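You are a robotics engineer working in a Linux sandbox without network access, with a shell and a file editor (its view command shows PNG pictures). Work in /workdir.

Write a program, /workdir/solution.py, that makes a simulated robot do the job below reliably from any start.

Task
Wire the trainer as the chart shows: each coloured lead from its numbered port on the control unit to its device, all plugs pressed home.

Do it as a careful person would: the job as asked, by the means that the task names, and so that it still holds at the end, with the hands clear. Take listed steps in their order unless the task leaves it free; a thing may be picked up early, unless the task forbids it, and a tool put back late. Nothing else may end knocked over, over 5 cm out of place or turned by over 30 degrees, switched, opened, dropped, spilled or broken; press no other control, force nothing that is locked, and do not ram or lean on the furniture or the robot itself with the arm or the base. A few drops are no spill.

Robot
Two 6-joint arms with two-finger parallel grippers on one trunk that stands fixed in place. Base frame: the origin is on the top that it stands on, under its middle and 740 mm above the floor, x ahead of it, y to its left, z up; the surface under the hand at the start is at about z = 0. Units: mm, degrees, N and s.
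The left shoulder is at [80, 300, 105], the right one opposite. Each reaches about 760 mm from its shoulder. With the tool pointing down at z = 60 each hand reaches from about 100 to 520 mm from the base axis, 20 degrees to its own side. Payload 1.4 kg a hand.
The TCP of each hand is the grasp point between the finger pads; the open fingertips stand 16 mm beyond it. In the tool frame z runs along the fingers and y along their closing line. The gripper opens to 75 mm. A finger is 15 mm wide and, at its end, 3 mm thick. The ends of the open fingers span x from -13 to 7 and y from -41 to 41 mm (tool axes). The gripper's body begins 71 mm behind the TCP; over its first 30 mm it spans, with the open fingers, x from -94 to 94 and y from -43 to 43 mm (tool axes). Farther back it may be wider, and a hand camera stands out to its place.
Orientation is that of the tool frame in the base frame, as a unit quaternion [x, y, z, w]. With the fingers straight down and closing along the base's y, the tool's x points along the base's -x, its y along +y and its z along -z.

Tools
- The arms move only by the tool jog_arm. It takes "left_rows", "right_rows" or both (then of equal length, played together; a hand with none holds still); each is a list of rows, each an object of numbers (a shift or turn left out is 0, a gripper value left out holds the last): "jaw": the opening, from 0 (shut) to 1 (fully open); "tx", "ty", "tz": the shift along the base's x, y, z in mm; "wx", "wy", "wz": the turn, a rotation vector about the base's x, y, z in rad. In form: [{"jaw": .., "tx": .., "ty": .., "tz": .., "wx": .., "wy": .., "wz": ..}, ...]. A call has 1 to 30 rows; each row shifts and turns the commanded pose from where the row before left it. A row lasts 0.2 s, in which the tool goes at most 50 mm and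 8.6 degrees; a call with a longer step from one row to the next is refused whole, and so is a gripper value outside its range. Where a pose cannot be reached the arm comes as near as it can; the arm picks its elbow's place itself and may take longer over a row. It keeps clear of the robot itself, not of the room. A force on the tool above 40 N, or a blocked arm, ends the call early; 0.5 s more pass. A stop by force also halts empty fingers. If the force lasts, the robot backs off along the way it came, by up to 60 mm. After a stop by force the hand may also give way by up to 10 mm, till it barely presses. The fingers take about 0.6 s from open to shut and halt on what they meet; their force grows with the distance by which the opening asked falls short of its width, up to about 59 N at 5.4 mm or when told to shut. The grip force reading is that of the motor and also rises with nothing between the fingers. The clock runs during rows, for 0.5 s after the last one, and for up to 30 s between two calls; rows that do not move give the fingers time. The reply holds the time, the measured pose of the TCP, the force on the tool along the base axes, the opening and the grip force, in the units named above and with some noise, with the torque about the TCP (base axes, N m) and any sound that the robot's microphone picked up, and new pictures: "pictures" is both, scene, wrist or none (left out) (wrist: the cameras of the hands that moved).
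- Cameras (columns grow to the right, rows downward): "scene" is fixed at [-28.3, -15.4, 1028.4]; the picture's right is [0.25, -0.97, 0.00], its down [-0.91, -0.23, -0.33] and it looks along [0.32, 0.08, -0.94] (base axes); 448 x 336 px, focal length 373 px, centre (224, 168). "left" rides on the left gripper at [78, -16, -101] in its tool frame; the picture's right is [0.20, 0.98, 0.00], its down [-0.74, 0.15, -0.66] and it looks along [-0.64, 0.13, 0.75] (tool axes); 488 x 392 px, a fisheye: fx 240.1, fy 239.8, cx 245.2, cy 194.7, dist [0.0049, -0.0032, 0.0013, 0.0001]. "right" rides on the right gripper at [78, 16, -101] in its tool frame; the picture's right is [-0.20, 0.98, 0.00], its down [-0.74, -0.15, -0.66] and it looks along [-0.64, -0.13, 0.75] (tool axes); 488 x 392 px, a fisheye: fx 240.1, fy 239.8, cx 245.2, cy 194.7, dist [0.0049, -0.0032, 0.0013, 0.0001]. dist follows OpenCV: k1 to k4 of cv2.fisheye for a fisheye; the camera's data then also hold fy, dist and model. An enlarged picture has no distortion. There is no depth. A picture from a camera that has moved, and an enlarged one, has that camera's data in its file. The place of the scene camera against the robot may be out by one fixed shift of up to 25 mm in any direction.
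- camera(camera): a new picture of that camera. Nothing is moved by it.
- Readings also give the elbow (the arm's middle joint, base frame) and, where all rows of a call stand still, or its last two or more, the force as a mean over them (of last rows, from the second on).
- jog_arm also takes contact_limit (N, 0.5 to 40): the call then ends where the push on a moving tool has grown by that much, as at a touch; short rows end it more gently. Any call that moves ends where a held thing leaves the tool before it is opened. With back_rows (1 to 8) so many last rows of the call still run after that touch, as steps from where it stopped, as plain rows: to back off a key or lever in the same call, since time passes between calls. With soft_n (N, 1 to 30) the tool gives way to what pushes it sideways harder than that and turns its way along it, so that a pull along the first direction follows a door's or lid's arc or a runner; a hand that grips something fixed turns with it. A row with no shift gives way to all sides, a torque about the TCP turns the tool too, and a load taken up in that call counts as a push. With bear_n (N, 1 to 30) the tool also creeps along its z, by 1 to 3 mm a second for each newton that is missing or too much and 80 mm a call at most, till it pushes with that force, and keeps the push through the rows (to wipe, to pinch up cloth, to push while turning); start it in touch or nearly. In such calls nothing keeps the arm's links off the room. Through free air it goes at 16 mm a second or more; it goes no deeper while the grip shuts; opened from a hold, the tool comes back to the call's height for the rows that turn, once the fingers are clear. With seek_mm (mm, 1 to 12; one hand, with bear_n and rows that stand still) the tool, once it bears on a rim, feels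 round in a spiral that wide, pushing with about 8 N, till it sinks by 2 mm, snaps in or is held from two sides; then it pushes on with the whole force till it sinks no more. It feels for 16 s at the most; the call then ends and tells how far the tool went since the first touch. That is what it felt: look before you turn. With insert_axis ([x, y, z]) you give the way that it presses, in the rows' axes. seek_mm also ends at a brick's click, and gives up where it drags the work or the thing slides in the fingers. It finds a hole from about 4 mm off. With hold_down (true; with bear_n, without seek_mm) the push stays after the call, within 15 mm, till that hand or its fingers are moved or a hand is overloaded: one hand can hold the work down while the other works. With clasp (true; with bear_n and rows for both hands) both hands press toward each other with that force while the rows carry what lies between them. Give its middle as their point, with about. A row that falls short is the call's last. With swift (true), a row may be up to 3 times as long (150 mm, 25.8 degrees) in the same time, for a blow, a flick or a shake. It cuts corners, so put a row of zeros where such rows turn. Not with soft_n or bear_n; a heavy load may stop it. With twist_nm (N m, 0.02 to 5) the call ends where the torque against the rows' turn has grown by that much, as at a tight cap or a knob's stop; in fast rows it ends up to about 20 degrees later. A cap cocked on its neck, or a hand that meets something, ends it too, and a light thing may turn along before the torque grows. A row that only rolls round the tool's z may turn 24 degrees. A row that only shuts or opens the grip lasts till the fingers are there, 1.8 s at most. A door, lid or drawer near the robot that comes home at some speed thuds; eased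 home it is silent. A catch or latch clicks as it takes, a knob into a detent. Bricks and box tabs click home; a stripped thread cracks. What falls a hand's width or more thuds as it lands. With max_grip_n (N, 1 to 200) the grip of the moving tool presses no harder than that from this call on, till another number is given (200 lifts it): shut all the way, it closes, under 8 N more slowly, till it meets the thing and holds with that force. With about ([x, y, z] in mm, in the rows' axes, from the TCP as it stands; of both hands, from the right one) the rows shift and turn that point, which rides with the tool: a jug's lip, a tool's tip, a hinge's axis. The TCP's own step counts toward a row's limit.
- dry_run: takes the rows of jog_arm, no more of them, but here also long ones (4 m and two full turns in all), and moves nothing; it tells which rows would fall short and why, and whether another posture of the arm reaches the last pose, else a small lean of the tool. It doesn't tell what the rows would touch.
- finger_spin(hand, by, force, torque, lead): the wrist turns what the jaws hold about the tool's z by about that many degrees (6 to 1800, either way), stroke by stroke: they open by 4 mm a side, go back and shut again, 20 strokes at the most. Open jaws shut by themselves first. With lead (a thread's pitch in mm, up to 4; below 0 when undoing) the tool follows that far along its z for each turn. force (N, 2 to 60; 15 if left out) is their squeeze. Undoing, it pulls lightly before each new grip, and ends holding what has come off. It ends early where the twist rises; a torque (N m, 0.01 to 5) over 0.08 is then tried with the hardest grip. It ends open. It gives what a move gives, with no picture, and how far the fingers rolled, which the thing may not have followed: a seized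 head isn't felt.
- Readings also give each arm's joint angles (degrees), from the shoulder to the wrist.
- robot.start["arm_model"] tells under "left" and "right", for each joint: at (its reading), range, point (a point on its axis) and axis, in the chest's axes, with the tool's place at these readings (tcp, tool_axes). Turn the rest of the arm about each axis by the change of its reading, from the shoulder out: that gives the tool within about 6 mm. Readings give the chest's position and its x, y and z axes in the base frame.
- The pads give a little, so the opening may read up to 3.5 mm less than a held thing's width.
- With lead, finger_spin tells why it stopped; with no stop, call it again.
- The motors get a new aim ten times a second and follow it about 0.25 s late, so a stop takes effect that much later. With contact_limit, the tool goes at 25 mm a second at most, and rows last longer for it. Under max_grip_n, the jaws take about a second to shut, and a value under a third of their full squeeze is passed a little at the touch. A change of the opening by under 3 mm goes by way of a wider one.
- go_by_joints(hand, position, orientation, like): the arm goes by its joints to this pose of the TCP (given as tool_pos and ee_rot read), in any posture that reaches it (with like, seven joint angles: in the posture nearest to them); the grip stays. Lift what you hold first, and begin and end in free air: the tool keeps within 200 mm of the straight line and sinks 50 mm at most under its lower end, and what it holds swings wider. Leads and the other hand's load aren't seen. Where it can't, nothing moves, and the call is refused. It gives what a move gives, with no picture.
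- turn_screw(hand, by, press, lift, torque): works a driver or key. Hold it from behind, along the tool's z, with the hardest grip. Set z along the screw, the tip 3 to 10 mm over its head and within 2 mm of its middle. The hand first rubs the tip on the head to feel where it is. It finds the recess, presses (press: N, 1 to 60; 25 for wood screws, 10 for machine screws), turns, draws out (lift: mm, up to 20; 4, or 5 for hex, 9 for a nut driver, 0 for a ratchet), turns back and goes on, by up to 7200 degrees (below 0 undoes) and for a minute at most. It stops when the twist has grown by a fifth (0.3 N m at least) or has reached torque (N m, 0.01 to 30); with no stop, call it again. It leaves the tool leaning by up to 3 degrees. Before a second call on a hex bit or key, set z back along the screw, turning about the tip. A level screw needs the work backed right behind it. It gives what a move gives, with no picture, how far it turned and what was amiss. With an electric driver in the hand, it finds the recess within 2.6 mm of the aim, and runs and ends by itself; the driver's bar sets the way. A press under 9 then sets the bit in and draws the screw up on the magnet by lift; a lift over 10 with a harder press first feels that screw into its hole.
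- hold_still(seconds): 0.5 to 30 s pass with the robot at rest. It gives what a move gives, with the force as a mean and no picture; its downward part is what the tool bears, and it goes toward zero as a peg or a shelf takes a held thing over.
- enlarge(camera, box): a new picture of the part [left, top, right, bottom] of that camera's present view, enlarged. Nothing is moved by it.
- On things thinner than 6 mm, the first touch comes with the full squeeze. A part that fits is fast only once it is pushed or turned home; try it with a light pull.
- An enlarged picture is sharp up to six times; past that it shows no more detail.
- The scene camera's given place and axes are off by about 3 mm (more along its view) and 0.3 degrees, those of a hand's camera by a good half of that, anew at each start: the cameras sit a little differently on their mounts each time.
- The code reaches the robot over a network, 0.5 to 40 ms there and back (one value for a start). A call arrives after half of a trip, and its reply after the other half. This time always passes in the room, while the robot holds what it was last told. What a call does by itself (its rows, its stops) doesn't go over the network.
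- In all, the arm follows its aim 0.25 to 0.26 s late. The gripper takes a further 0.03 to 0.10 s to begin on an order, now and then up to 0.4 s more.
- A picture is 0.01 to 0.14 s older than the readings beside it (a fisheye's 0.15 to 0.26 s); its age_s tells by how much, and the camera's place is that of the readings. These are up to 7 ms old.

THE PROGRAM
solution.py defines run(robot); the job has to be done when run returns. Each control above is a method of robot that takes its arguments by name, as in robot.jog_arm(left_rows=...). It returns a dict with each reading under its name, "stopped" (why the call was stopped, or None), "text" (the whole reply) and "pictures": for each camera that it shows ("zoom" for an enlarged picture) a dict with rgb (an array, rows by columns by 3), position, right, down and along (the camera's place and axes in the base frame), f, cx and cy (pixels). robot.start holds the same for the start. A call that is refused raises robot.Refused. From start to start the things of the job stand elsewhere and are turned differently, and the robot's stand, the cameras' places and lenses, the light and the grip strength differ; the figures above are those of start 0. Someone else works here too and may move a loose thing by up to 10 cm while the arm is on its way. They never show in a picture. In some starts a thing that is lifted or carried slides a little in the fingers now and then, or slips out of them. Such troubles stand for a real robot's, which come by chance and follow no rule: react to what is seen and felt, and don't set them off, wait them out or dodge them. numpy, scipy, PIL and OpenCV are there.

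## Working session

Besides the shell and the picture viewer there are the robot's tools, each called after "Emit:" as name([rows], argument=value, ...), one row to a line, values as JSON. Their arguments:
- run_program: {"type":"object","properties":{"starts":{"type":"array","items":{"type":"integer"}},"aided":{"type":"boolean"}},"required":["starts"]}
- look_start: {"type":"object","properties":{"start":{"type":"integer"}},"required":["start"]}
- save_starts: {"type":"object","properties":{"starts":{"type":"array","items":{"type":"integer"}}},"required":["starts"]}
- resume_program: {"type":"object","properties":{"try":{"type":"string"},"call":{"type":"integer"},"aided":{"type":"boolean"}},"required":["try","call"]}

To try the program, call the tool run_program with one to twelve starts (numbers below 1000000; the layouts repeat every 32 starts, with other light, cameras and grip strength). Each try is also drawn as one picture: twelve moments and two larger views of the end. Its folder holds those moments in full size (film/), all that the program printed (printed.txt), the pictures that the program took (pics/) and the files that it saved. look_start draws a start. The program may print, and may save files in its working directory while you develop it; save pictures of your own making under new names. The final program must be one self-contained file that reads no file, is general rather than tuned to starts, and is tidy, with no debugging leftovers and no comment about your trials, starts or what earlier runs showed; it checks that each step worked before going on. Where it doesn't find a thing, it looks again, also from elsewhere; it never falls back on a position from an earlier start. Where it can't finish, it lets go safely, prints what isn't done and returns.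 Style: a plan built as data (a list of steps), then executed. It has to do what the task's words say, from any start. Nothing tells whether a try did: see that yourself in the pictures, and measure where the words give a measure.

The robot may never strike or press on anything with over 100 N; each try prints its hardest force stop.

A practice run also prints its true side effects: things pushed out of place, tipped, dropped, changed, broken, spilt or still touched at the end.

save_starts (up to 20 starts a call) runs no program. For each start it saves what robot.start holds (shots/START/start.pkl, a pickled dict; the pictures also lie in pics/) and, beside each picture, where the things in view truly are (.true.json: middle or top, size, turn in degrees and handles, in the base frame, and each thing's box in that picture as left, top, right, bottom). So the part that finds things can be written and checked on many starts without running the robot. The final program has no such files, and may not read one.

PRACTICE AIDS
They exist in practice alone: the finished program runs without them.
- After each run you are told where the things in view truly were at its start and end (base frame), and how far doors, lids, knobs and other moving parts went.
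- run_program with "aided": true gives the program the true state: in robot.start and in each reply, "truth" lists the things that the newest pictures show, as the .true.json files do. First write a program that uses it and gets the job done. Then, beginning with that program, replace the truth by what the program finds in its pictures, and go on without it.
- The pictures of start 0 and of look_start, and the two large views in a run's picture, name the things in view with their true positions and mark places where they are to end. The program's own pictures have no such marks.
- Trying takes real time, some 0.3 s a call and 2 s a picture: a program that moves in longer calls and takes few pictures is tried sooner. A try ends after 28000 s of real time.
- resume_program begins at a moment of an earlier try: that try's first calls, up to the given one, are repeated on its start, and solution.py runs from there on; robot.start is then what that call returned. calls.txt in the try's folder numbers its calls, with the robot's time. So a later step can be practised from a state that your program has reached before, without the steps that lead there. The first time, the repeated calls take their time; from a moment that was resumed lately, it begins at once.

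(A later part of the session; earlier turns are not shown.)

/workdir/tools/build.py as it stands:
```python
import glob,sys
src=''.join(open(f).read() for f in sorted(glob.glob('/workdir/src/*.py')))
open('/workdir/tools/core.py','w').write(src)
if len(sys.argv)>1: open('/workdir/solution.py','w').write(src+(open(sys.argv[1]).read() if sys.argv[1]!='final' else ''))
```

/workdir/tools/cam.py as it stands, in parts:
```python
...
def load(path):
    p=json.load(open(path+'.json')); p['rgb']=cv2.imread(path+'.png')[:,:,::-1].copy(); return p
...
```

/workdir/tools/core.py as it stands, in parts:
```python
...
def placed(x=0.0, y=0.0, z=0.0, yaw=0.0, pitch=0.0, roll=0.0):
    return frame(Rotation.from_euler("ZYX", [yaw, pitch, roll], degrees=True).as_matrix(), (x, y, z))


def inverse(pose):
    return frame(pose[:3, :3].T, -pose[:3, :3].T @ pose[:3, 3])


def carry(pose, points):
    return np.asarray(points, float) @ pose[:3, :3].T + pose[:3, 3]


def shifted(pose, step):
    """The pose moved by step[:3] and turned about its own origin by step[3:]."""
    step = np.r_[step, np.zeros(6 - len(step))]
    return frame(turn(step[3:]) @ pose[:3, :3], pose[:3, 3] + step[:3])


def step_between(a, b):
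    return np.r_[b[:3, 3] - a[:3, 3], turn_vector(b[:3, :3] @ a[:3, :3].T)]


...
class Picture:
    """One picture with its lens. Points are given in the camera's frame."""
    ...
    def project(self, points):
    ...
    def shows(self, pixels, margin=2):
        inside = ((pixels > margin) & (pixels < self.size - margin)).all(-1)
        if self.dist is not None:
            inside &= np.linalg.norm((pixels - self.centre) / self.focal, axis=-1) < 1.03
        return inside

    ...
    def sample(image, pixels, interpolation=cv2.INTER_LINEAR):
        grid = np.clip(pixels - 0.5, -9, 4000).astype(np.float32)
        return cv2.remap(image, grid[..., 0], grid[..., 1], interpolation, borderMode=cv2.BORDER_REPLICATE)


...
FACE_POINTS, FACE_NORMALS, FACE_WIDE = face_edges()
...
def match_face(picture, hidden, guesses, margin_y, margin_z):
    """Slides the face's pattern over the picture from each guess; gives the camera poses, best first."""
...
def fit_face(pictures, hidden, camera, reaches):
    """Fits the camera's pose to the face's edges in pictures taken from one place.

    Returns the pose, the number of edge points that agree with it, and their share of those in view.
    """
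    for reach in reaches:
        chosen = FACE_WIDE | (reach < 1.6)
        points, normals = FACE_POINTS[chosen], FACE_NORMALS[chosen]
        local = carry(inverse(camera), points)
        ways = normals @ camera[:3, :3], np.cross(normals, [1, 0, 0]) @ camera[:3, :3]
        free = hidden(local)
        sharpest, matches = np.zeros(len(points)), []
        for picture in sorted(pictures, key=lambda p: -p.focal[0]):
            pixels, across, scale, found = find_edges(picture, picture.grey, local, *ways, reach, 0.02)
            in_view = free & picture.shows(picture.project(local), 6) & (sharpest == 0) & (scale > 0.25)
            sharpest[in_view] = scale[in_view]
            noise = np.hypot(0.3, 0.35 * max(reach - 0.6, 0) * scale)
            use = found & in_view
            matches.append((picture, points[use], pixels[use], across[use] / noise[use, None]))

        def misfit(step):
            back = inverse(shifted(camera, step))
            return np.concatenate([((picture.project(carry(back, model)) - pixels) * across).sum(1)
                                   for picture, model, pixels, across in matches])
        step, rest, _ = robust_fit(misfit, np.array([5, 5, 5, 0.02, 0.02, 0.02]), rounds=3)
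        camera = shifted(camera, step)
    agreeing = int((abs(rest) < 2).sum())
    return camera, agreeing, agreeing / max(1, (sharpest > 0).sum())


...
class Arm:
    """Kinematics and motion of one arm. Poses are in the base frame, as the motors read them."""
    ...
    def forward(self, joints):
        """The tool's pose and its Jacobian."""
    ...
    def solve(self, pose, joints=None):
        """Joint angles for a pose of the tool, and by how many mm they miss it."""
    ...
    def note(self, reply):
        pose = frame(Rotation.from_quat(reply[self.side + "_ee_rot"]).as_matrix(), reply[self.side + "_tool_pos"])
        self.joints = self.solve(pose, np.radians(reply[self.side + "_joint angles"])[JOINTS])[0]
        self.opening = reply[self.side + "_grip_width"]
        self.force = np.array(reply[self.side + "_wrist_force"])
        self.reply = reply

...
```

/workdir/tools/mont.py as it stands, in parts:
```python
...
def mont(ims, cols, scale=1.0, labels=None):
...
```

Emit:
run_program(starts=[0,5])

```text
start 0: the program ran to its end; ended at 152 s after 61 calls; force stops 0; side effects: none; picture: runs/006_start0/film.png
truly, at the start (base frame, mm): red patch lead middle [268.0, 76.0, 5.0]; red plug middle [379.0, 145.0, 8.0], turned -76.0 degrees; red plug middle [385.0, 65.0, 8.0], turned -76.0 degrees; yellow patch lead middle [293.0, -268.0, 3.0]; yellow plug middle [386.0, -184.0, 8.0], turned -67.0 degrees; yellow plug middle [417.0, -258.0, 8.0], turned -66.0 degrees; blue patch lead middle [253.0, 217.0, 3.0]; blue plug middle [365.0, 271.0, 8.0], turned -83.0 degrees; blue plug middle [376.0, 192.0, 8.0], turned -83.0 degrees; green patch lead middle [265.0, -31.0, 4.0]; green plug middle [384.0, -62.0, 8.0],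 turned -123.0 degrees; green plug middle [343.0, -131.0, 8.0], turned -126.0 degrees; yellow block middle [405.0, -465.0, 13.0], turned -69.0 degrees; red block middle [305.0, -475.0, 13.0], turned -99.0 degrees; upper arm link middle [392.0, -627.0, 162.0], turned to 0.0 degrees (shut 0.0, open 90.0); arm turret middle [392.0, -627.0, 61.0], turned to -0.0 degrees (shut -30.0, open 90.0)
truly, at the end (base frame, mm): red patch lead middle [268.0, 76.0, 5.0]; red plug middle [379.0, 145.0, 8.0], turned -76.0 degrees; red plug middle [385.0, 65.0, 8.0], turned -76.0 degrees; yellow patch lead middle [293.0, -268.0, 3.0]; yellow plug middle [386.0, -184.0, 8.0], turned -67.0 degrees; yellow plug middle [417.0, -258.0, 8.0], turned -66.0 degrees; blue patch lead middle [253.0, 217.0, 3.0]; blue plug middle [365.0, 271.0, 8.0], turned -83.0 degrees; blue plug middle [376.0, 192.0, 8.0], turned -83.0 degrees; green patch lead middle [265.0, -31.0, 4.0]; green plug middle [384.0, -62.0, 8.0], turned -123.0 degrees; green plug middle [343.0, -131.0, 8.0], turned -126.0 degrees; red block middle [305.0, -475.0, 13.0], turned -99.0 degrees; yellow block middle [405.0, -465.0, 13.0], turned -69.0 degrees; upper arm link middle [392.0, -627.0, 162.0], turned to 0.0 degrees (shut 0.0, open 90.0); arm turret middle [392.0, -627.0, 61.0], turned to -0.0 degrees (shut -30.0, open 90.0)
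truly, parts that move: upper arm link turns from 0 (shut) to 90 (open) degrees: 0 at the start, 0 to 0 on the way, 0 at the end; arm turret turns from -30 (shut) to 90 (open) degrees: -0 at the start, -0 to -0 on the way, -0 at the end; forearm link turns from 0 (shut) to 90 (open) degrees: -0 at the start, -0 to -0 on the way, -0 at the end

start 5: the program ran to its end; ended at 152 s after 61 calls; force stops 0; side effects: none; picture: runs/006_start5/film.png
truly, at the start (base frame, mm): red patch lead middle [268.0, 11.0, 3.0]; red plug middle [392.0, 27.0, 8.0], turned -100.0 degrees; red plug middle [376.0, -51.0, 8.0], turned -103.0 degrees; yellow patch lead middle [274.0, -290.0, 4.0]; yellow plug middle [388.0, -334.0, 8.0], turned -127.0 degrees; yellow plug middle [338.0, -397.0, 8.0], turned -131.0 degrees; blue patch lead middle [225.0, 94.0, 4.0]; blue plug middle [347.0, 153.0, 8.0], turned -73.0 degrees; blue plug middle [336.0, 68.0, 8.0], turned -76.0 degrees; green patch lead middle [306.0, -223.0, 4.0]; green plug middle [404.0, -149.0, 8.0], turned -71.0 degrees; green plug middle [433.0, -224.0, 8.0], turned -73.0 degrees; wiring chart middle [680.0, -82.0, 188.0], turned -88.0 degrees; yellow block middle [455.0, -615.0, 13.0], turned -69.0 degrees; red block middle [355.0, -625.0, 13.0], turned -99.0 degrees
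truly, at the end (base frame, mm): red patch lead middle [268.0, 11.0, 3.0]; red plug middle [392.0, 27.0, 8.0], turned -100.0 degrees; red plug middle [376.0, -51.0, 8.0], turned -103.0 degrees; yellow patch lead middle [274.0, -290.0, 4.0]; yellow plug middle [388.0, -334.0, 8.0], turned -127.0 degrees; yellow plug middle [338.0, -397.0, 8.0], turned -131.0 degrees; blue patch lead middle [225.0, 94.0, 4.0]; blue plug middle [347.0, 153.0, 8.0], turned -73.0 degrees; blue plug middle [336.0, 68.0, 8.0], turned -76.0 degrees; green patch lead middle [306.0, -223.0, 4.0]; green plug middle [404.0, -149.0, 8.0], turned -71.0 degrees; green plug middle [433.0, -224.0, 8.0], turned -73.0 degrees; red block middle [355.0, -625.0, 13.0], turned -99.0 degrees; yellow block middle [455.0, -615.0, 13.0], turned -69.0 degrees; wiring chart middle [680.0, -82.0, 188.0], turned -88.0 degrees
```

```bash
cd /workdir; cat > /tmp/f.py <<'EOF'
import sys,pickle; sys.path.insert(0,'tools')
from core import *; from mont import mont
log=pickle.load(open('runs/006_start0/log.pkl','rb'))
class R: start=log[0][2]
a=Arm(R,'left'); print(a.mount.round(3))
ims=[]
for n,kw,r in log[:15]:
    for c,p in r.get('pictures',{}).items():
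        if n!='start' and c=='zoom':
            P=Picture(p); im=cv2.cvtColor(p['rgb'],cv2.COLOR_RGB2BGR); im=(255*(im/255)**.5).astype(np.uint8); im=cv2.resize(im,None,fx=1.3,fy=1.3)
            o=last['left_grip_width']
            for X in [(0,0,0),(0,o/2,16),(0,-o/2,16),(0,o/2,0),(0,-o/2,0),(7,o/2,0),(-13,o/2,0),(7,-o/2,0),(-13,-o/2,0)]:
                u=P.project(carry(inverse(a.mount),np.array([X],float)))[0]*1.3; cv2.circle(im,tuple(u.astype(int)),2,(0,0,255),-1)
            ims.append(im); print(p['f'],o)
    if 'left_grip_width' in r: last=r
cv2.imwrite('view/a.png',mont([ims[i] for i in (0,2,4,3,5,7)],3))
EOF
python3 /tmp/f.py
```

```text
[[   0.203   -0.738   -0.643   75.972]
 [   0.979    0.153    0.133  -16.346]
 [  -0.      -0.657    0.754 -101.203]
 [   0.       0.       0.       1.   ]]
142.3 75.1
623.6 75.1
142.3 40.0
623.6 40.0
142.3 15.2
623.6 15.2
142.3 0.0
623.6 0.0
```

View /workdir/view/a.png

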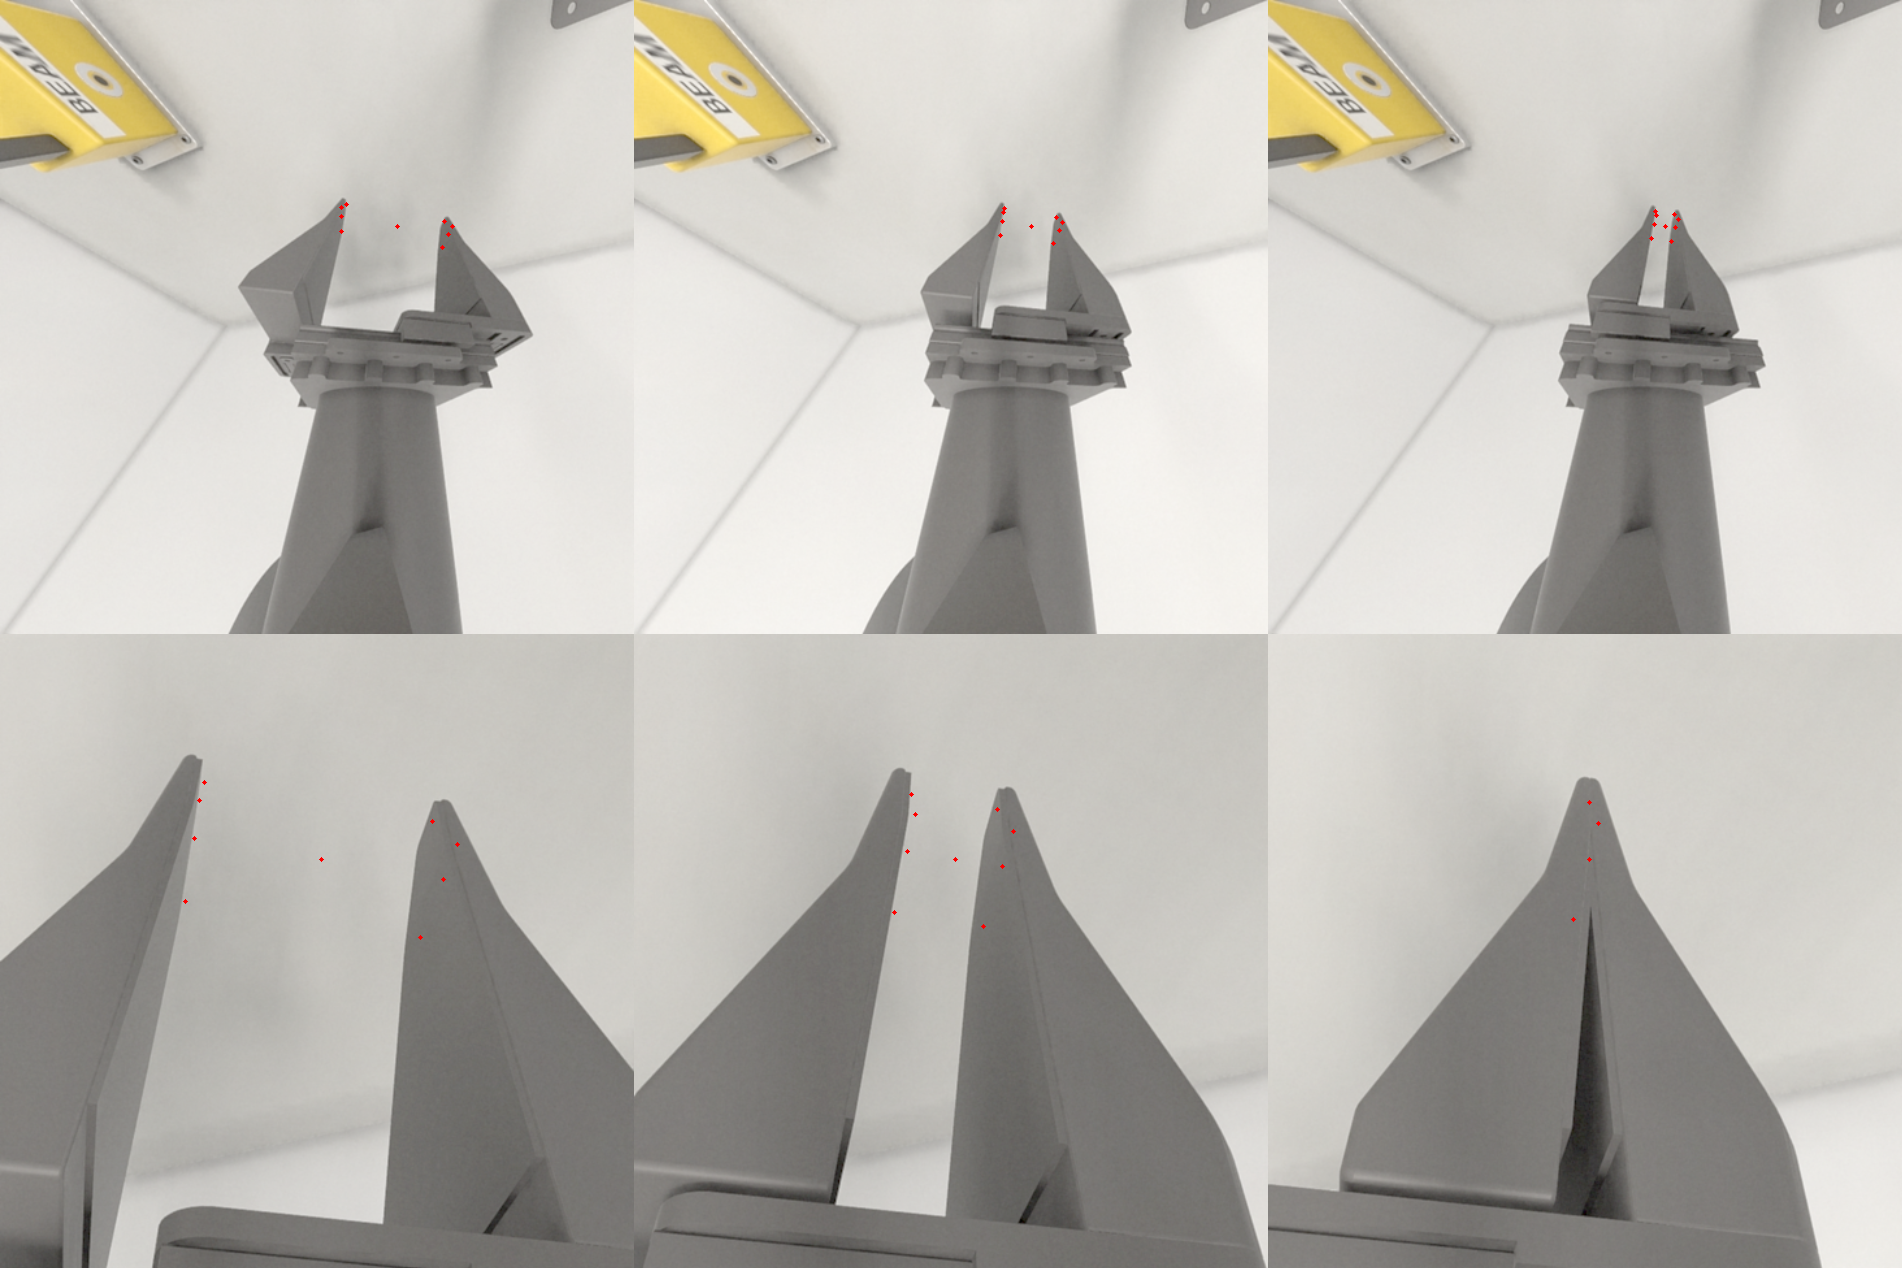

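```bash
cd /workdir; cat > /tmp/f.py <<'EOF'
import sys,pickle; sys.path.insert(0,'tools')
from core import *; from mont import mont
np.set_printoptions(precision=1,suppress=True,linewidth=200)
for s in range(0,32,2):
    class R: start=pickle.load(open(f'shots/{s}/start.pkl','rb'))
    print(s,*[(lambda a:(a.mount[:3,3],a.mount[:3,2]*100,R.start['pictures'][h]['f'],R.start['pictures'][h]['cx']))(Arm(R,h)) for h in('left','right')])
log=pickle.load(open('runs/006_start0/log.pkl','rb'))
class R: start=log[0][2]
a=Arm(R,'left'); Z=[Picture(r['pictures']['zoom']) for n,kw,r in log[:15] if n=='enlarge']
# silhouettes carved by the openings: a finger point (x, y out from the pad, z) must be dark in every view
O=[75.1,40,15.2,0]; out=[]
for sg in(-1,1):
  for yo in (0.3,3,8,16):
    x,z=np.meshgrid(np.arange(50,-70,-.4),np.arange(-90,30,.4)); m=np.ones(x.shape,bool)
    for k,o in enumerate(O):
        X=carry(inverse(a.mount),np.stack([x,0*x+sg*(o/2+yo),z],-1))
        for P in Z[2*k:2*k+2]:
            u=P.project(X); m&=~P.shows(u)|(P.sample(P.rgb.mean(2),u)<115)
    im=cv2.cvtColor(m.astype(np.uint8)*200,cv2.COLOR_GRAY2BGR)
    for v in range(-90,60,10):
        cv2.line(im,(int((50-v)/.4),0),(int((50-v)/.4),300),(0,0,255) if v==0 else (90,60,0)); cv2.line(im,(0,int((v+90)/.4)),(300,int((v+90)/.4)),(0,0,255) if v==0 else (90,60,0))
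    out.append(im)
cv2.imwrite('view/a.png',mont(out,4,1.5))
EOF
python3 /tmp/f.py
```

```text
0 (array([  76. ,  -16.3, -101.2]), array([-64.3,  13.3,  75.4]), 240.1, 245.2) (array([ 77.8,  15.8, -99.9]), array([-64.3, -13.3,  75.4]), 240.1, 245.2)
2 (array([  78.7,  -17.1, -101.6]), array([-64.3,  13.4,  75.4]), 240.1, 245.2) (array([  77.7,   16.7, -100.3]), array([-64.4, -13.2,  75.4]), 240.1, 245.2)
4 (array([  78.4,  -16.5, -101.2]), array([-64.4,  13.3,  75.4]), 240.1, 245.2) (array([  77.6,   16.6, -100.5]), array([-64.3, -13.3,  75.4]), 240.1, 245.2)
6 (array([  77.6,  -17.5, -101.5]), array([-64.3,  13.3,  75.4]), 240.1, 245.2) (array([  78. ,   16.2, -100.5]), array([-64.4, -13.3,  75.4]), 240.1, 245.2)
8 (array([  76.7,  -15.4, -101.2]), array([-64.4,  13.5,  75.3]), 240.1, 245.2) (array([  77.7,   15.6, -100.2]), array([-64.4, -13.2,  75.4]), 240.1, 245.2)
10 (array([  76.8,  -15.9, -101.5]), array([-64.4,  13.3,  75.4]), 240.1, 245.2) (array([  77.5,   15.8, -100.7]), array([-64.3, -13.3,  75.4]), 240.1, 245.2)
12 (array([  77.9,  -17.5, -101.4]), array([-64.2,  13.2,  75.5]), 240.1, 245.2) (array([  78.2,   16.2, -100.1]), array([-64.2, -13.4,  75.5]), 240.1, 245.2)
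14 (array([  76.7,  -17.3, -101.3]), array([-64.3,  13.3,  75.4]), 240.1, 245.2) (array([ 78.5,  16. , -99.8]), array([-64.3, -13.4,  75.4]), 240.1, 245.2)
16 (array([  76.8,  -16.9, -101.5]), array([-64.3,  13.3,  75.4]), 240.1, 245.2) (array([  77.8,   15.9, -100.5]), array([-64.3, -13.4,  75.4]), 240.1, 245.2)
18 (array([  77.6,  -14.9, -101.2]), array([-64.4,  13.2,  75.3]), 240.1, 245.2) (array([  77.3,   16.1, -100.2]), array([-64.4, -13.4,  75.3]), 240.1, 245.2)
20 (array([  78.6,  -16.7, -101.3]), array([-64.5,  13.2,  75.3]), 240.1, 245.2) (array([  77.8,   16.6, -100.3]), array([-64.4, -13.4,  75.3]), 240.1, 245.2)
22 (array([  76.5,  -16.2, -101.3]), array([-64.2,  13.4,  75.5]), 240.1, 245.2) (array([  77.8,   15.9, -100.5]), array([-64.2, -13.2,  75.5]), 240.1, 245.2)
24 (array([  78.9,  -15.6, -101.4]), array([-64.3,  13.2,  75.4]), 240.1, 245.2) (array([  77.4,   16.4, -100.5]), array([-64.3, -13.4,  75.4]), 240.1, 245.2)
26 (array([  77.6,  -15. , -101.3]), array([-64.2,  13.3,  75.5]), 240.1, 245.2) (array([  77.2,   15.8, -100.3]), array([-64.2, -13.4,  75.5]), 240.1, 245.2)
28 (array([  78.9,  -16.8, -101.1]), array([-64.4,  13.3,  75.4]), 240.1, 245.2) (array([  77.9,   16.2, -100.2]), array([-64.4, -13.3,  75.4]), 240.1, 245.2)
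30 (array([  79. ,  -15.8, -101.5]), array([-64.4,  13.2,  75.4]), 240.1, 245.2) (array([  77.6,   16.4, -100.2]), array([-64.3, -13.4,  75.4]), 240.1, 245.2)
```

View /workdir/view/a.png

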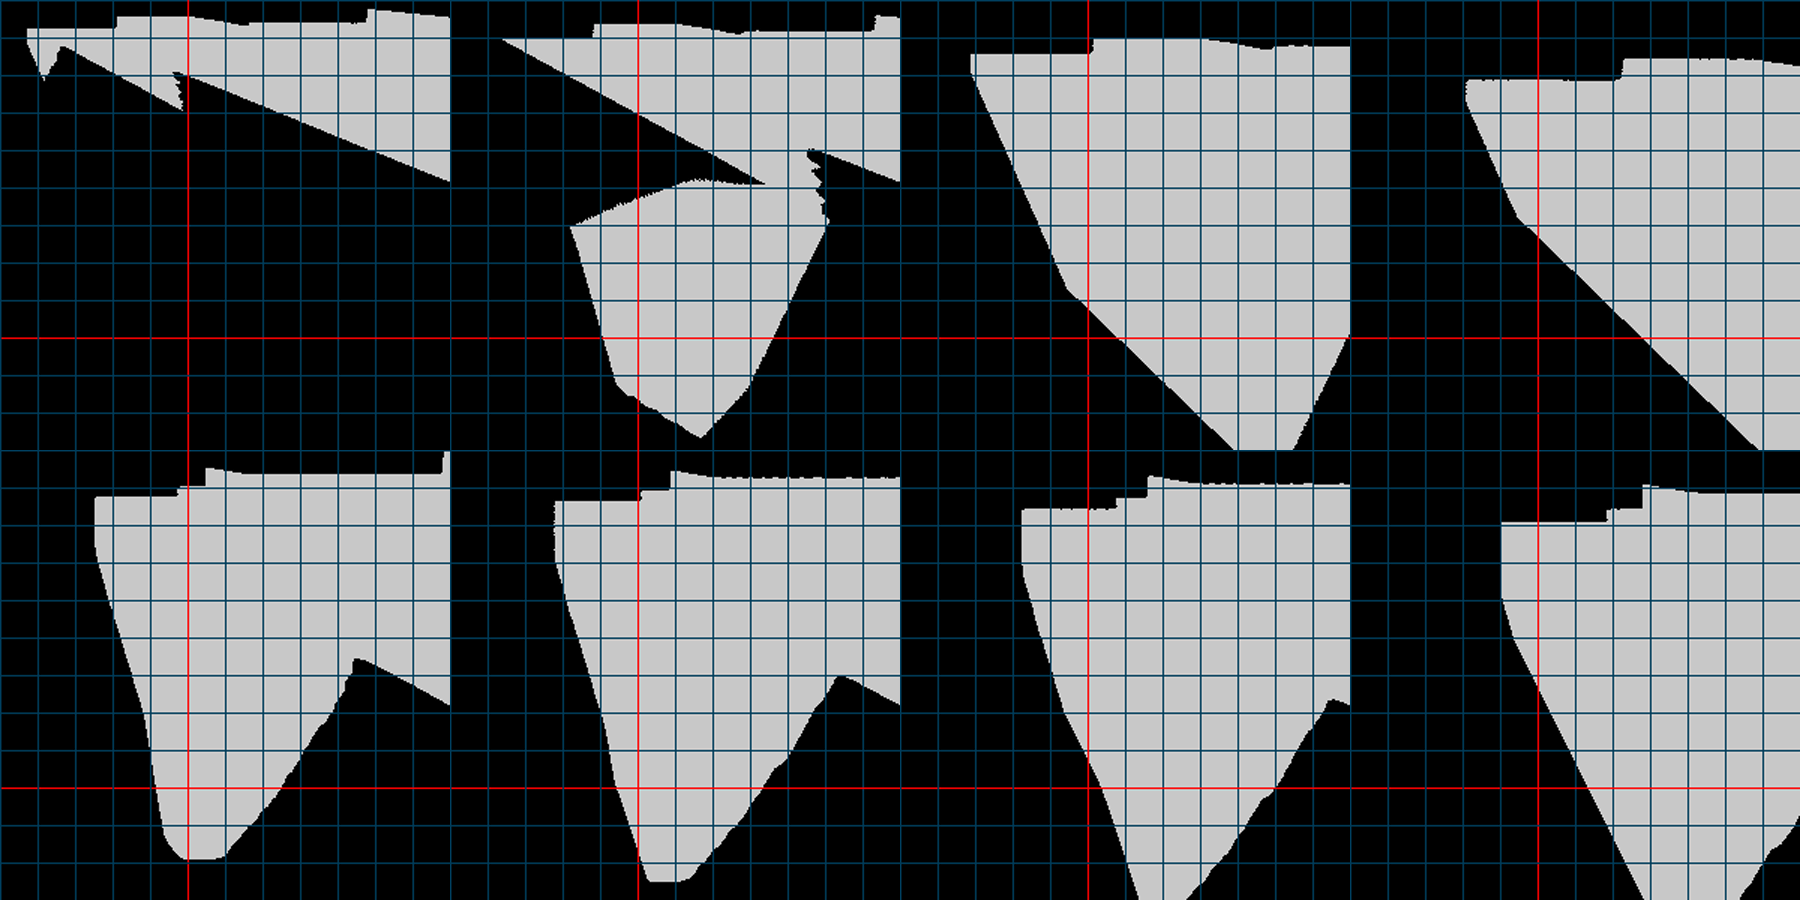

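```bash
cd /workdir; cat > /tmp/f.py <<'EOF'
import sys,pickle; sys.path.insert(0,'tools')
from core import *; from mont import mont
np.set_printoptions(precision=1,suppress=True,linewidth=200)
for h,(u0,v0) in (('left',(305,172)),('right',(182,172))):
  ims=[]
  for s in range(32):
    class R: start=pickle.load(open(f'shots/{s}/start.pkl','rb'))
    a=Arm(R,h); p=R.start['pictures'][h]; g=p['rgb'].astype(np.float32).mean(2)
    P=Picture(p); pred=P.project(carry(inverse(a.mount),np.array([[2,37.5*(1 if h=='left' else -1),17.]])))[0]
    c=cv2.resize(p['rgb'][v0-12:v0+18,u0-15:u0+15,::-1],None,fx=4,fy=4,interpolation=cv2.INTER_CUBIC)
    cv2.line(c,(60,0),(60,120),(255,0,0)); cv2.line(c,(0,48),(120,48),(255,0,0)); cv2.circle(c,tuple(((pred-[u0-15,v0-12])*4).astype(int)),2,(0,0,255),-1)
    ims.append(c)
  cv2.imwrite(f'view/{h}.png',mont(ims,16))
cv2.imwrite('view/a.png',np.vstack([cv2.imread('view/left.png'),cv2.imread('view/right.png')]))
EOF
python3 /tmp/f.py
```

```text
(no output)
```

View /workdir/view/a.png

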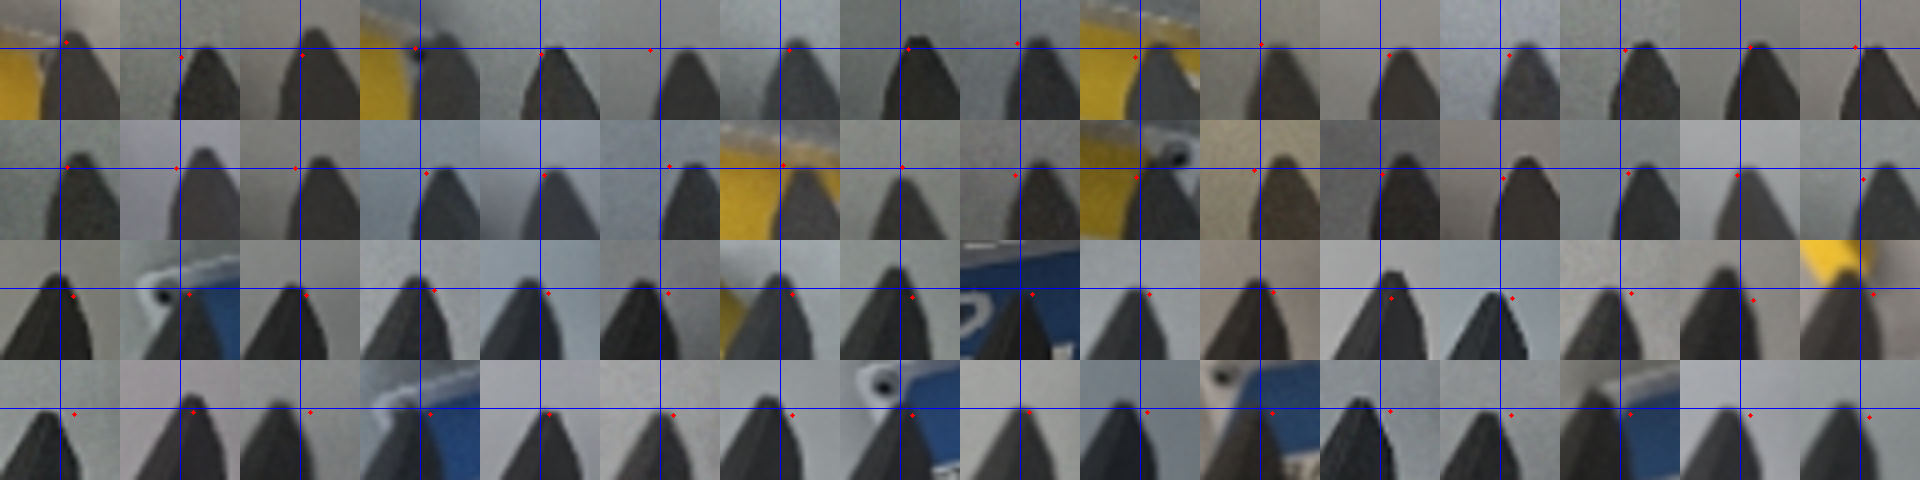

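```bash
cd /workdir; python3 - <<'EOF'
import re
s=open('src/b_face.py').read()
s=s.replace("free = hidden(local)","free = pictures[0].sample(hidden, pictures[0].project(local)[None])[0] < 0.01")
open('src/b_face.py','w').write(s)
EOF
cat > tools/t_dq.py <<'EOF'
import sys,pickle,time; sys.path.insert(0,'tools')
from core import *; from mont import mont
np.set_printoptions(precision=1,suppress=True,linewidth=200)
def gmask(P,mount,o):
    m=np.zeros(P.grey.shape,np.uint8)
    parts=[[(x,s*(o/2+y),z) for xs,ys,z in [((4,-11),(-1.5,4),20),((11,-16),(-1.5,8),0),((14,-20),(-1.5,10),-15)] for x in xs for y in ys] for s in(-1,1)]
    parts+=[[(x,s*(o/2+y),z) for xs,ys,z in [((14,-20),(-1.5,10),-15),((38,-32),(-1.5,30),-62)] for x in xs for y in ys] for s in(-1,1)]
    parts+=[[(x,y,z) for x in(42,-42) for y in(-70,0,70) for z in(-64,-130)]]
    for p in parts:
        p=np.array(p,float); p=(p[:,None]+p[None]).reshape(-1,3)/2
        cv2.fillConvexPoly(m,cv2.convexHull(P.project(carry(inverse(mount),p)).astype(np.int32)),1)
    return m.astype(np.float32)
if __name__=='__main__':
  tr=pickle.load(open('view/trainer.pkl','rb')); D={}
  for s in (0,5):
    log=pickle.load(open(f'runs/006_start{s}/log.pkl','rb'))
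    class R: start=log[0][2]
    A={h:Arm(R,h) for h in('left','right')}; W=placed(tr[s][0],tr[s][1],0); ims=[]
    for n,kw,r in log[15:]:
        for h,p in r.get('pictures',{}).items():
            a=A[h]; a.note(r); P=Picture(p); m=gmask(P,a.mount,a.opening); g=inverse(W)@P.reading; t=time.time()
            gs=[shifted(placed(0,g[1,3],30,yw,0,ro)@placed(0,-g[1,3],-30)@g,[dx]) for dx in(-20,-10,0,10,20) for yw in(-3,0,3) for ro in(-4,-2,0,2,4)]
            cs=match_face(P,m,gs,30,24)
            c,n_,sh=max((fit_face([P],m,c,[4,3,2,1.2,.8,.6]) for c in cs[:2]),key=lambda e:e[1])
            true=W@c@inverse(a.mount); q,_=a.solve(true,a.joints); mt=inverse(a.forward(a.joints)[0])@P.reading
            print(s,h[0],a.forward(a.joints)[0][:3,3],n_,round(sh,2),'d',step_between(a.forward(a.joints)[0],true)*[1,1,1,57,57,57],'dq',np.degrees(q-a.joints),'mt',mt[:3,3])
            if sh>.5: D.setdefault(s,[]).append((h,a.joints,c,P.reading))
            im=p['rgb'][:,:,::-1].copy(); cv2.drawContours(im,cv2.findContours(m.astype(np.uint8),cv2.RETR_LIST,cv2.CHAIN_APPROX_NONE)[0],-1,(255,0,0))
            for u in P.project(carry(inverse(c),FACE_POINTS)).astype(int):
                if 0<=u[0]<488 and 0<=u[1]<392: im[u[1],u[0]]=(0,0,255)
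            ims.append(im)
  pickle.dump(D,open('view/dq.pkl','wb'))
  cv2.imwrite('view/a.png',mont(ims[0:6]+ims[22:28],4))
EOF
python3 tools/build.py; time python3 tools/t_dq.py | awk 'NR<=44 || NR%3==0'
```

```text
0 l [265.9 151.2 218.1] 411 0.76 d [ 13.7   4.9 -10.9   1.9   1.8   1.4] dq [-2.4  3.2 -0.5 -0.4  0.2 -1.1] mt [  76.2  -16.  -101. ]
0 l [268.1 300.4 221. ] 374 0.81 d [12.7 -4.7 -9.8 -0.7  2.7  1.4] dq [ 0.7  4.1 -0.8 -0.6 -0.   2.2] mt [  76.   -16.3 -100.8]
0 l [300.3  26.7 220.8] 414 0.73 d [ 16.1   6.9 -12.3   2.8   0.9   1.5] dq [-2.1  3.3 -1.7  1.   1.  -0.9] mt [  76.   -16.3 -101.1]
0 l [345.6 311.9  56.1] 12 1.0 d [  7.2   4.5 -16.8  -4.    0.2  -3.1] dq [-4.2  2.5  1.7 -5.3 -6.9 -5. ] mt [  76.5  -16.9 -100.9]
0 l [321.4 122.7  95.7] 129 0.69 d [ 16.6   7.2 -13.4   1.9   1.6   1.4] dq [-2.7  4.6 -1.8 -0.8 -0.1 -1.5] mt [  75.9  -15.9 -100.5]
0 l [349.8 -17.6  94.3] 218 0.7 d [ 21.2  10.  -12.    2.8   2.    1.4] dq [-3.   4.8 -4.9  2.8 -0.3 -1.8] mt [  76.1  -16.2 -100.5]
0 l [327.8 253.5  65. ] 70 0.22 d [-16.3 -22.1  31.8  -1.6   1.5  -1.7] dq [ 4.7 -2.9 -5.8 10.1 -0.3  3.6] mt [  76.3  -16.6 -100.6]
0 l [298.5 120.   54. ] 23 0.28 d [ -5.9 -36.1  25.8   3.5   0.    2.8] dq [  8.1   6.  -12.3  11.    6.8   9.2] mt [  76.1  -15.8 -100.6]
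0 l [372.4  71.7  76.7] 196 0.76 d [ 17.5   8.8 -12.3   2.    1.8   1.3] dq [-2.5  4.6 -3.5  1.2 -0.1 -1.3] mt [  76.   -16.2 -100.6]
0 l [395.8 231.2  77.5] 153 0.67 d [ 13.5  -0.5 -12.4   0.1   2.5   1.2] dq [-0.4  5.6 -3.7  0.6  0.   0.8] mt [  76.1  -16.1 -100.4]
0 l [313.2 317.9  78.6] 90 0.71 d [ 17.9  -5.5 -13.9  -1.6   3.4   0.7] dq [ 0.9  8.2 -3.4 -1.4 -0.4  2.1] mt [  76.5  -16.1 -100.5]
0 l [356.4 249.1  83.8] 81 0.83 d [ 13.7   0.5 -10.1   0.1   2.8   1.2] dq [-1.1  5.8 -3.8  0.8 -0.6  0.3] mt [  76.5  -16.9 -100.7]
0 l [296.  162.4  73.4] 48 0.22 d [ 3.3  8.9 24.7  1.2  1.7  1.6] dq [-2.   0.5 -6.6  8.1 -0.2 -0.4] mt [  75.9  -16.2 -100.6]
0 l [357.6 278.   80.4] 57 0.74 d [  4.8   0.2 -13.2  -0.5   0.4   1.9] dq [-0.1  2.1  1.3 -3.2  0.5  1.8] mt [  76.   -15.9 -100.4]
0 l [379.5 153.3  76.2] 170 0.78 d [ 15.8   4.9 -10.7   1.1   3.3   1.3] dq [-2.2  6.  -5.1  2.5 -0.8 -0.6] mt [  76.   -16.6 -100.5]
0 l [310.6 260.9  92.1] 140 0.83 d [ 14.   -2.  -13.   -0.1   2.3   1. ] dq [-0.7  6.  -1.9 -1.8 -0.4  0.6] mt [  76.2  -16.4 -100.5]
0 l [311.4 257.7  61.3] 62 0.22 d [-25.2 -12.6  36.6  -0.8   2.   -1. ] dq [ 3.9 -5.1 -6.1 13.2  0.3  3.2] mt [  75.9  -16.5 -100.7]
0 l [381.9 278.4  99. ] 207 0.78 d [ 13.3  -3.5 -11.1  -0.5   3.1   1.1] dq [ 0.2  6.  -4.   1.1 -0.   1.6] mt [  75.8  -16.2 -100.7]
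0 l [318.9 -27.2  88.3] 99 0.51 d [ 16.3   8.  -17.1   3.5  -1.1   2.6] dq [-1.3  3.6 -1.2  0.   3.1  0.5] mt [  76.1  -16.1 -100.8]
0 l [382.4  71.3  51.1] 66 0.22 d [17.9  9.1 24.6  1.7  1.  -1. ] dq [-2.5  1.6 -8.   6.7 -0.5 -3.9] mt [  76.1  -16.4 -100.9]
0 l [376.5 315.5  51.1] 22 0.81 d [-4.3  0.2 -8.5 -0.  -0.   3.3] dq [ 0.4 -0.3  2.3 -2.1  1.8  3.3] mt [  76.4  -16.4 -100.4]
0 l [387.3 124.7  83.6] 81 0.88 d [ 16.6   7.3 -11.3   1.3   3.5   1.3] dq [-2.4  6.  -5.4  3.2 -0.9 -0.8] mt [  76.3  -15.  -100.4]
0 r [ 268.4 -149.7  217.2] 419 0.8 d [ 19.7 -10.8  -5.6  -3.8  -0.3   2.4] dq [-2.5  2.9 -1.2 -1.   1.8 -5.8] mt [  77.9   15.8 -100.7]
0 r [ 269.1 -300.7  220.5] 423 0.86 d [17.1 -6.4 -7.4 -2.9  1.2  2.5] dq [ 0.4  3.8 -0.9 -1.8  2.  -2.9] mt [  78.1   15.7 -100.2]
0 r [300.6 -28.  220.8] 466 0.8 d [ 20.7 -10.9  -5.7  -3.9  -1.2   2.4] dq [-2.1  2.6 -2.1  0.2  2.3 -5.4] mt [  78.1   15.8 -100.3]
0 r [ 364.6 -300.9  103.6] 121 0.8 d [13.6 -5.  -8.9 -3.1 -0.9  1.6] dq [ 0.8  2.6 -0.2 -3.1  2.3 -2.2] mt [  78.3   15.7 -100.4]
0 r [359.1 -59.3  94.4] 359 0.83 d [ 20.3 -12.   -5.3  -4.3  -0.4   1.9] dq [-2.2  3.2 -2.7  0.2  1.6 -5.4] mt [  77.9   15.8 -100.2]
0 r [380.2   6.1 100.8] 422 0.88 d [ 20.4 -11.2  -3.8  -4.2  -0.2   2.4] dq [-1.9  3.3 -4.1  1.1  2.2 -5.5] mt [  78.2   15.6 -100.5]
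0 r [332.4 -82.4  86. ] 223 0.74 d [ 18.4 -10.9  -7.7  -4.3  -1.5   2.2] dq [-1.7  2.5 -0.5 -2.2  2.5 -5.6] mt [  78.1   15.9 -100.3]
0 r [331.9  25.4  63.5] 159 0.78 d [ 21.8 -12.4  -7.5  -4.4  -2.3   2. ] dq [-1.8  2.  -0.7 -1.6  3.2 -5.5] mt [  78.4   16.1 -100.2]
0 r [ 302.2 -197.    69.5] 30 0.32 d [-19.8  13.1   7.1  -3.6   0.   -2.2] dq [ 8.2  0.1 -2.1  6.6  7.1  8.6] mt [  78.5   15.9 -100.3]
0 r [ 362.4 -127.8  100.2] 365 0.81 d [ 19.4 -11.6  -5.9  -4.    0.1   1.5] dq [-2.1  4.  -3.   0.2  1.3 -4.9] mt [  78.1   15.6 -100.4]
0 r [377.4 -95.3  79.9] 322 0.8 d [ 19.3 -12.   -5.2  -4.1   0.1   1.9] dq [-2.1  3.6 -3.2  0.5  1.4 -5.2] mt [  77.9   15.6 -100.7]
0 r [398.4 -59.9  63.5] 215 0.92 d [ 19.5 -11.4  -2.7  -4.1   0.8   2.3] dq [-2.   3.8 -4.8  1.7  1.8 -5.4] mt [  78.2   16.  -100.2]
0 r [ 318.6 -242.5   90.4] 186 0.75 d [16.8 -7.7 -7.7 -3.7  0.4  2. ] dq [-0.8  4.7 -1.6 -2.3  1.8 -4.1] mt [  78.5   15.6 -100.1]
0 r [ 329.3 -122.    87.3] 274 0.77 d [ 20.7 -11.8  -3.6  -4.1   0.7   1.9] dq [-2.8  4.2 -3.5  0.5  0.8 -5.8] mt [  78.4   15.9 -100.5]
0 r [ 355.5 -271.8   91.5] 128 0.79 d [16.5 -6.1 -5.8 -3.3  1.7  1.9] dq [-0.   5.5 -3.8  0.2  1.8 -3.2] mt [  78.1   15.6 -100.6]
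0 r [ 336.5 -102.7   52.2] 128 0.88 d [ 20.4 -12.3  -3.7  -4.2   0.2   2.2] dq [-2.6  3.4 -2.8 -0.3  1.7 -6.1] mt [  77.7   16.  -100.4]
0 r [324.3 -84.6  62.4] 50 0.71 d [ 21.6 -12.7  -4.4  -4.4   0.2   1.8] dq [-2.9  3.7 -3.1  0.4  1.2 -5.9] mt [  77.8   15.7 -100.4]
0 r [ 396.1 -249.8   94.6] 279 0.82 d [17.5 -6.  -6.5 -3.5  1.1  1.8] dq [ 0.   5.2 -4.3  0.9  2.  -3.2] mt [  78.2   15.8 -100.4]
0 r [ 361.3 -298.1   89.4] 153 0.8 d [15.9 -4.7 -5.5 -3.1  2.2  1.9] dq [ 0.6  5.7 -4.3  0.8  2.1 -2.7] mt [  78.3   15.7 -100.7]
0 r [ 295.9 -146.9   57.6] 83 0.89 d [ 7.4 -6.7 -1.3 -4.8  0.1 -0.3] dq [ 0.1  3.4 -2.6  2.3  3.6 -0.3] mt [  77.9   15.7 -100.2]
0 r [ 347.  -253.1   64.1] 52 0.81 d [ 16.1  -7.3 -10.1  -3.5  -0.4   2. ] dq [-0.3  4.1 -0.8 -3.5  2.  -3.7] mt [  78.2   15.8 -100.3]
0 r [346.9 -24.6 110.8] 401 0.84 d [ 21.1 -11.8  -4.3  -4.2  -0.4   2.1] dq [-2.3  2.9 -2.7  0.3  1.6 -5.7] mt [  78.2   15.5 -100.5]
5 l [265.1 155.5 217.3] 340 0.71 d [  2.4  10.7 -15.4  -0.   -0.1  -1. ] dq [-2.5 -2.4  5.8 -4.1 -0.9 -3.4] mt [  77.8  -14.5 -101.5]
5 l [341.7 316.3  57.9] 13 0.87 d [-16.3  -2.8  -4.9   0.    0.    2.8] dq [ 1.3 -2.9  3.2  0.9  1.8  3.9] mt [  76.8  -15.  -100.9]
5 l [322.6 256.9  64.6] 44 0.27 d [-0.  -0.1 12.8 -1.7  0.9 -3.8] dq [-2.1 -0.3 -2.9  3.5 -4.5 -4.3] mt [  77.6  -14.7 -101.3]
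5 l [392.7 237.2  75.3] 67 0.24 d [-9.3 12.9 22.1 -1.8  1.2 -3.6] dq [-3.9 -2.5 -3.   6.8 -5.3 -5.6] mt [  77.6  -14.6 -101.5]
5 l [292.9 166.9  73.9] 63 0.27 d [16.4 17.  23.3 -0.5  0.8 -3.8] dq [-6.9 -0.5 -4.9  3.2 -5.4 -9.7] mt [  77.3  -14.7 -101.3]
5 l [307.6 263.6  90.9] 21 0.64 d [-2.7  3.3 -7.  -0.4  0.8  0. ] dq [-1.2 -0.   1.4 -0.9 -1.  -0.8] mt [  77.   -14.8 -101.3]
5 l [314.8 -21.8  87.3] 60 0.69 d [  4.6  11.6 -16.1   1.2  -0.5  -0.4] dq [-1.1 -0.6  4.6 -4.1  0.5 -1.9] mt [  77.4  -14.8 -101.3]
5 l [384.9 128.4  84. ] 22 0.59 d [ 4.7  0.6 -9.5  1.   0.6  3.1] dq [ 0.3  2.1 -0.4 -0.8  2.2  2.6] mt [  78.3  -15.1 -101.6]
5 r [298.8 -29.3 218.7] 369 0.71 d [  2.6   6.2 -16.1  -0.   -2.2  -2.5] dq [ 1.3 -1.2  5.7 -5.   2.6  3.3] mt [  77.5   15.8 -100.1]
5 r [380.    6.8 100.3] 135 0.76 d [10.7  2.2 -9.5  0.1 -0.7 -2.3] dq [-0.6  2.4 -1.6 -0.5  0.8  1.8] mt [  77.5   16.2 -100.4]
5 r [ 301.4 -196.8   68.3] 31 0.3 d [-19.5  -9.1  18.    3.4   0.1  -2.5] dq [-1.7 -7.2  0.5  5.7 -2.4  2.2] mt [  77.8   15.8 -100.4]
5 r [398.7 -57.4  62.6] 67 0.81 d [10.8  0.1 -6.5  0.2  0.2 -2. ] dq [-1.   2.6 -2.4  0.4 -0.2  1.2] mt [  77.6   16.2 -100.2]
5 r [ 354.3 -272.6   88.5] 191 0.67 d [ 9.5  6.  -7.3  1.2  0.1 -1.9] dq [ 0.6  2.6 -0.5 -2.   0.2  2.8] mt [  78.    16.1 -100. ]
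5 r [ 396.3 -249.7   96.6] 285 0.71 d [ 7.8  7.1 -7.1  1.2 -0.  -2.2] dq [ 0.8  1.9 -0.1 -2.3  0.5  3.2] mt [  78.    15.8 -100.1]
5 r [ 345.2 -253.6   62.9] 50 0.15 d [15.5  4.  25.   2.   0.5 -1.2] dq [-1.   2.4 -7.9  5.7 -1.7  1.2] mt [  77.7   16.  -100.4]
real	1m19.653s
user	1m19.639s
sys	0m0.179s
```

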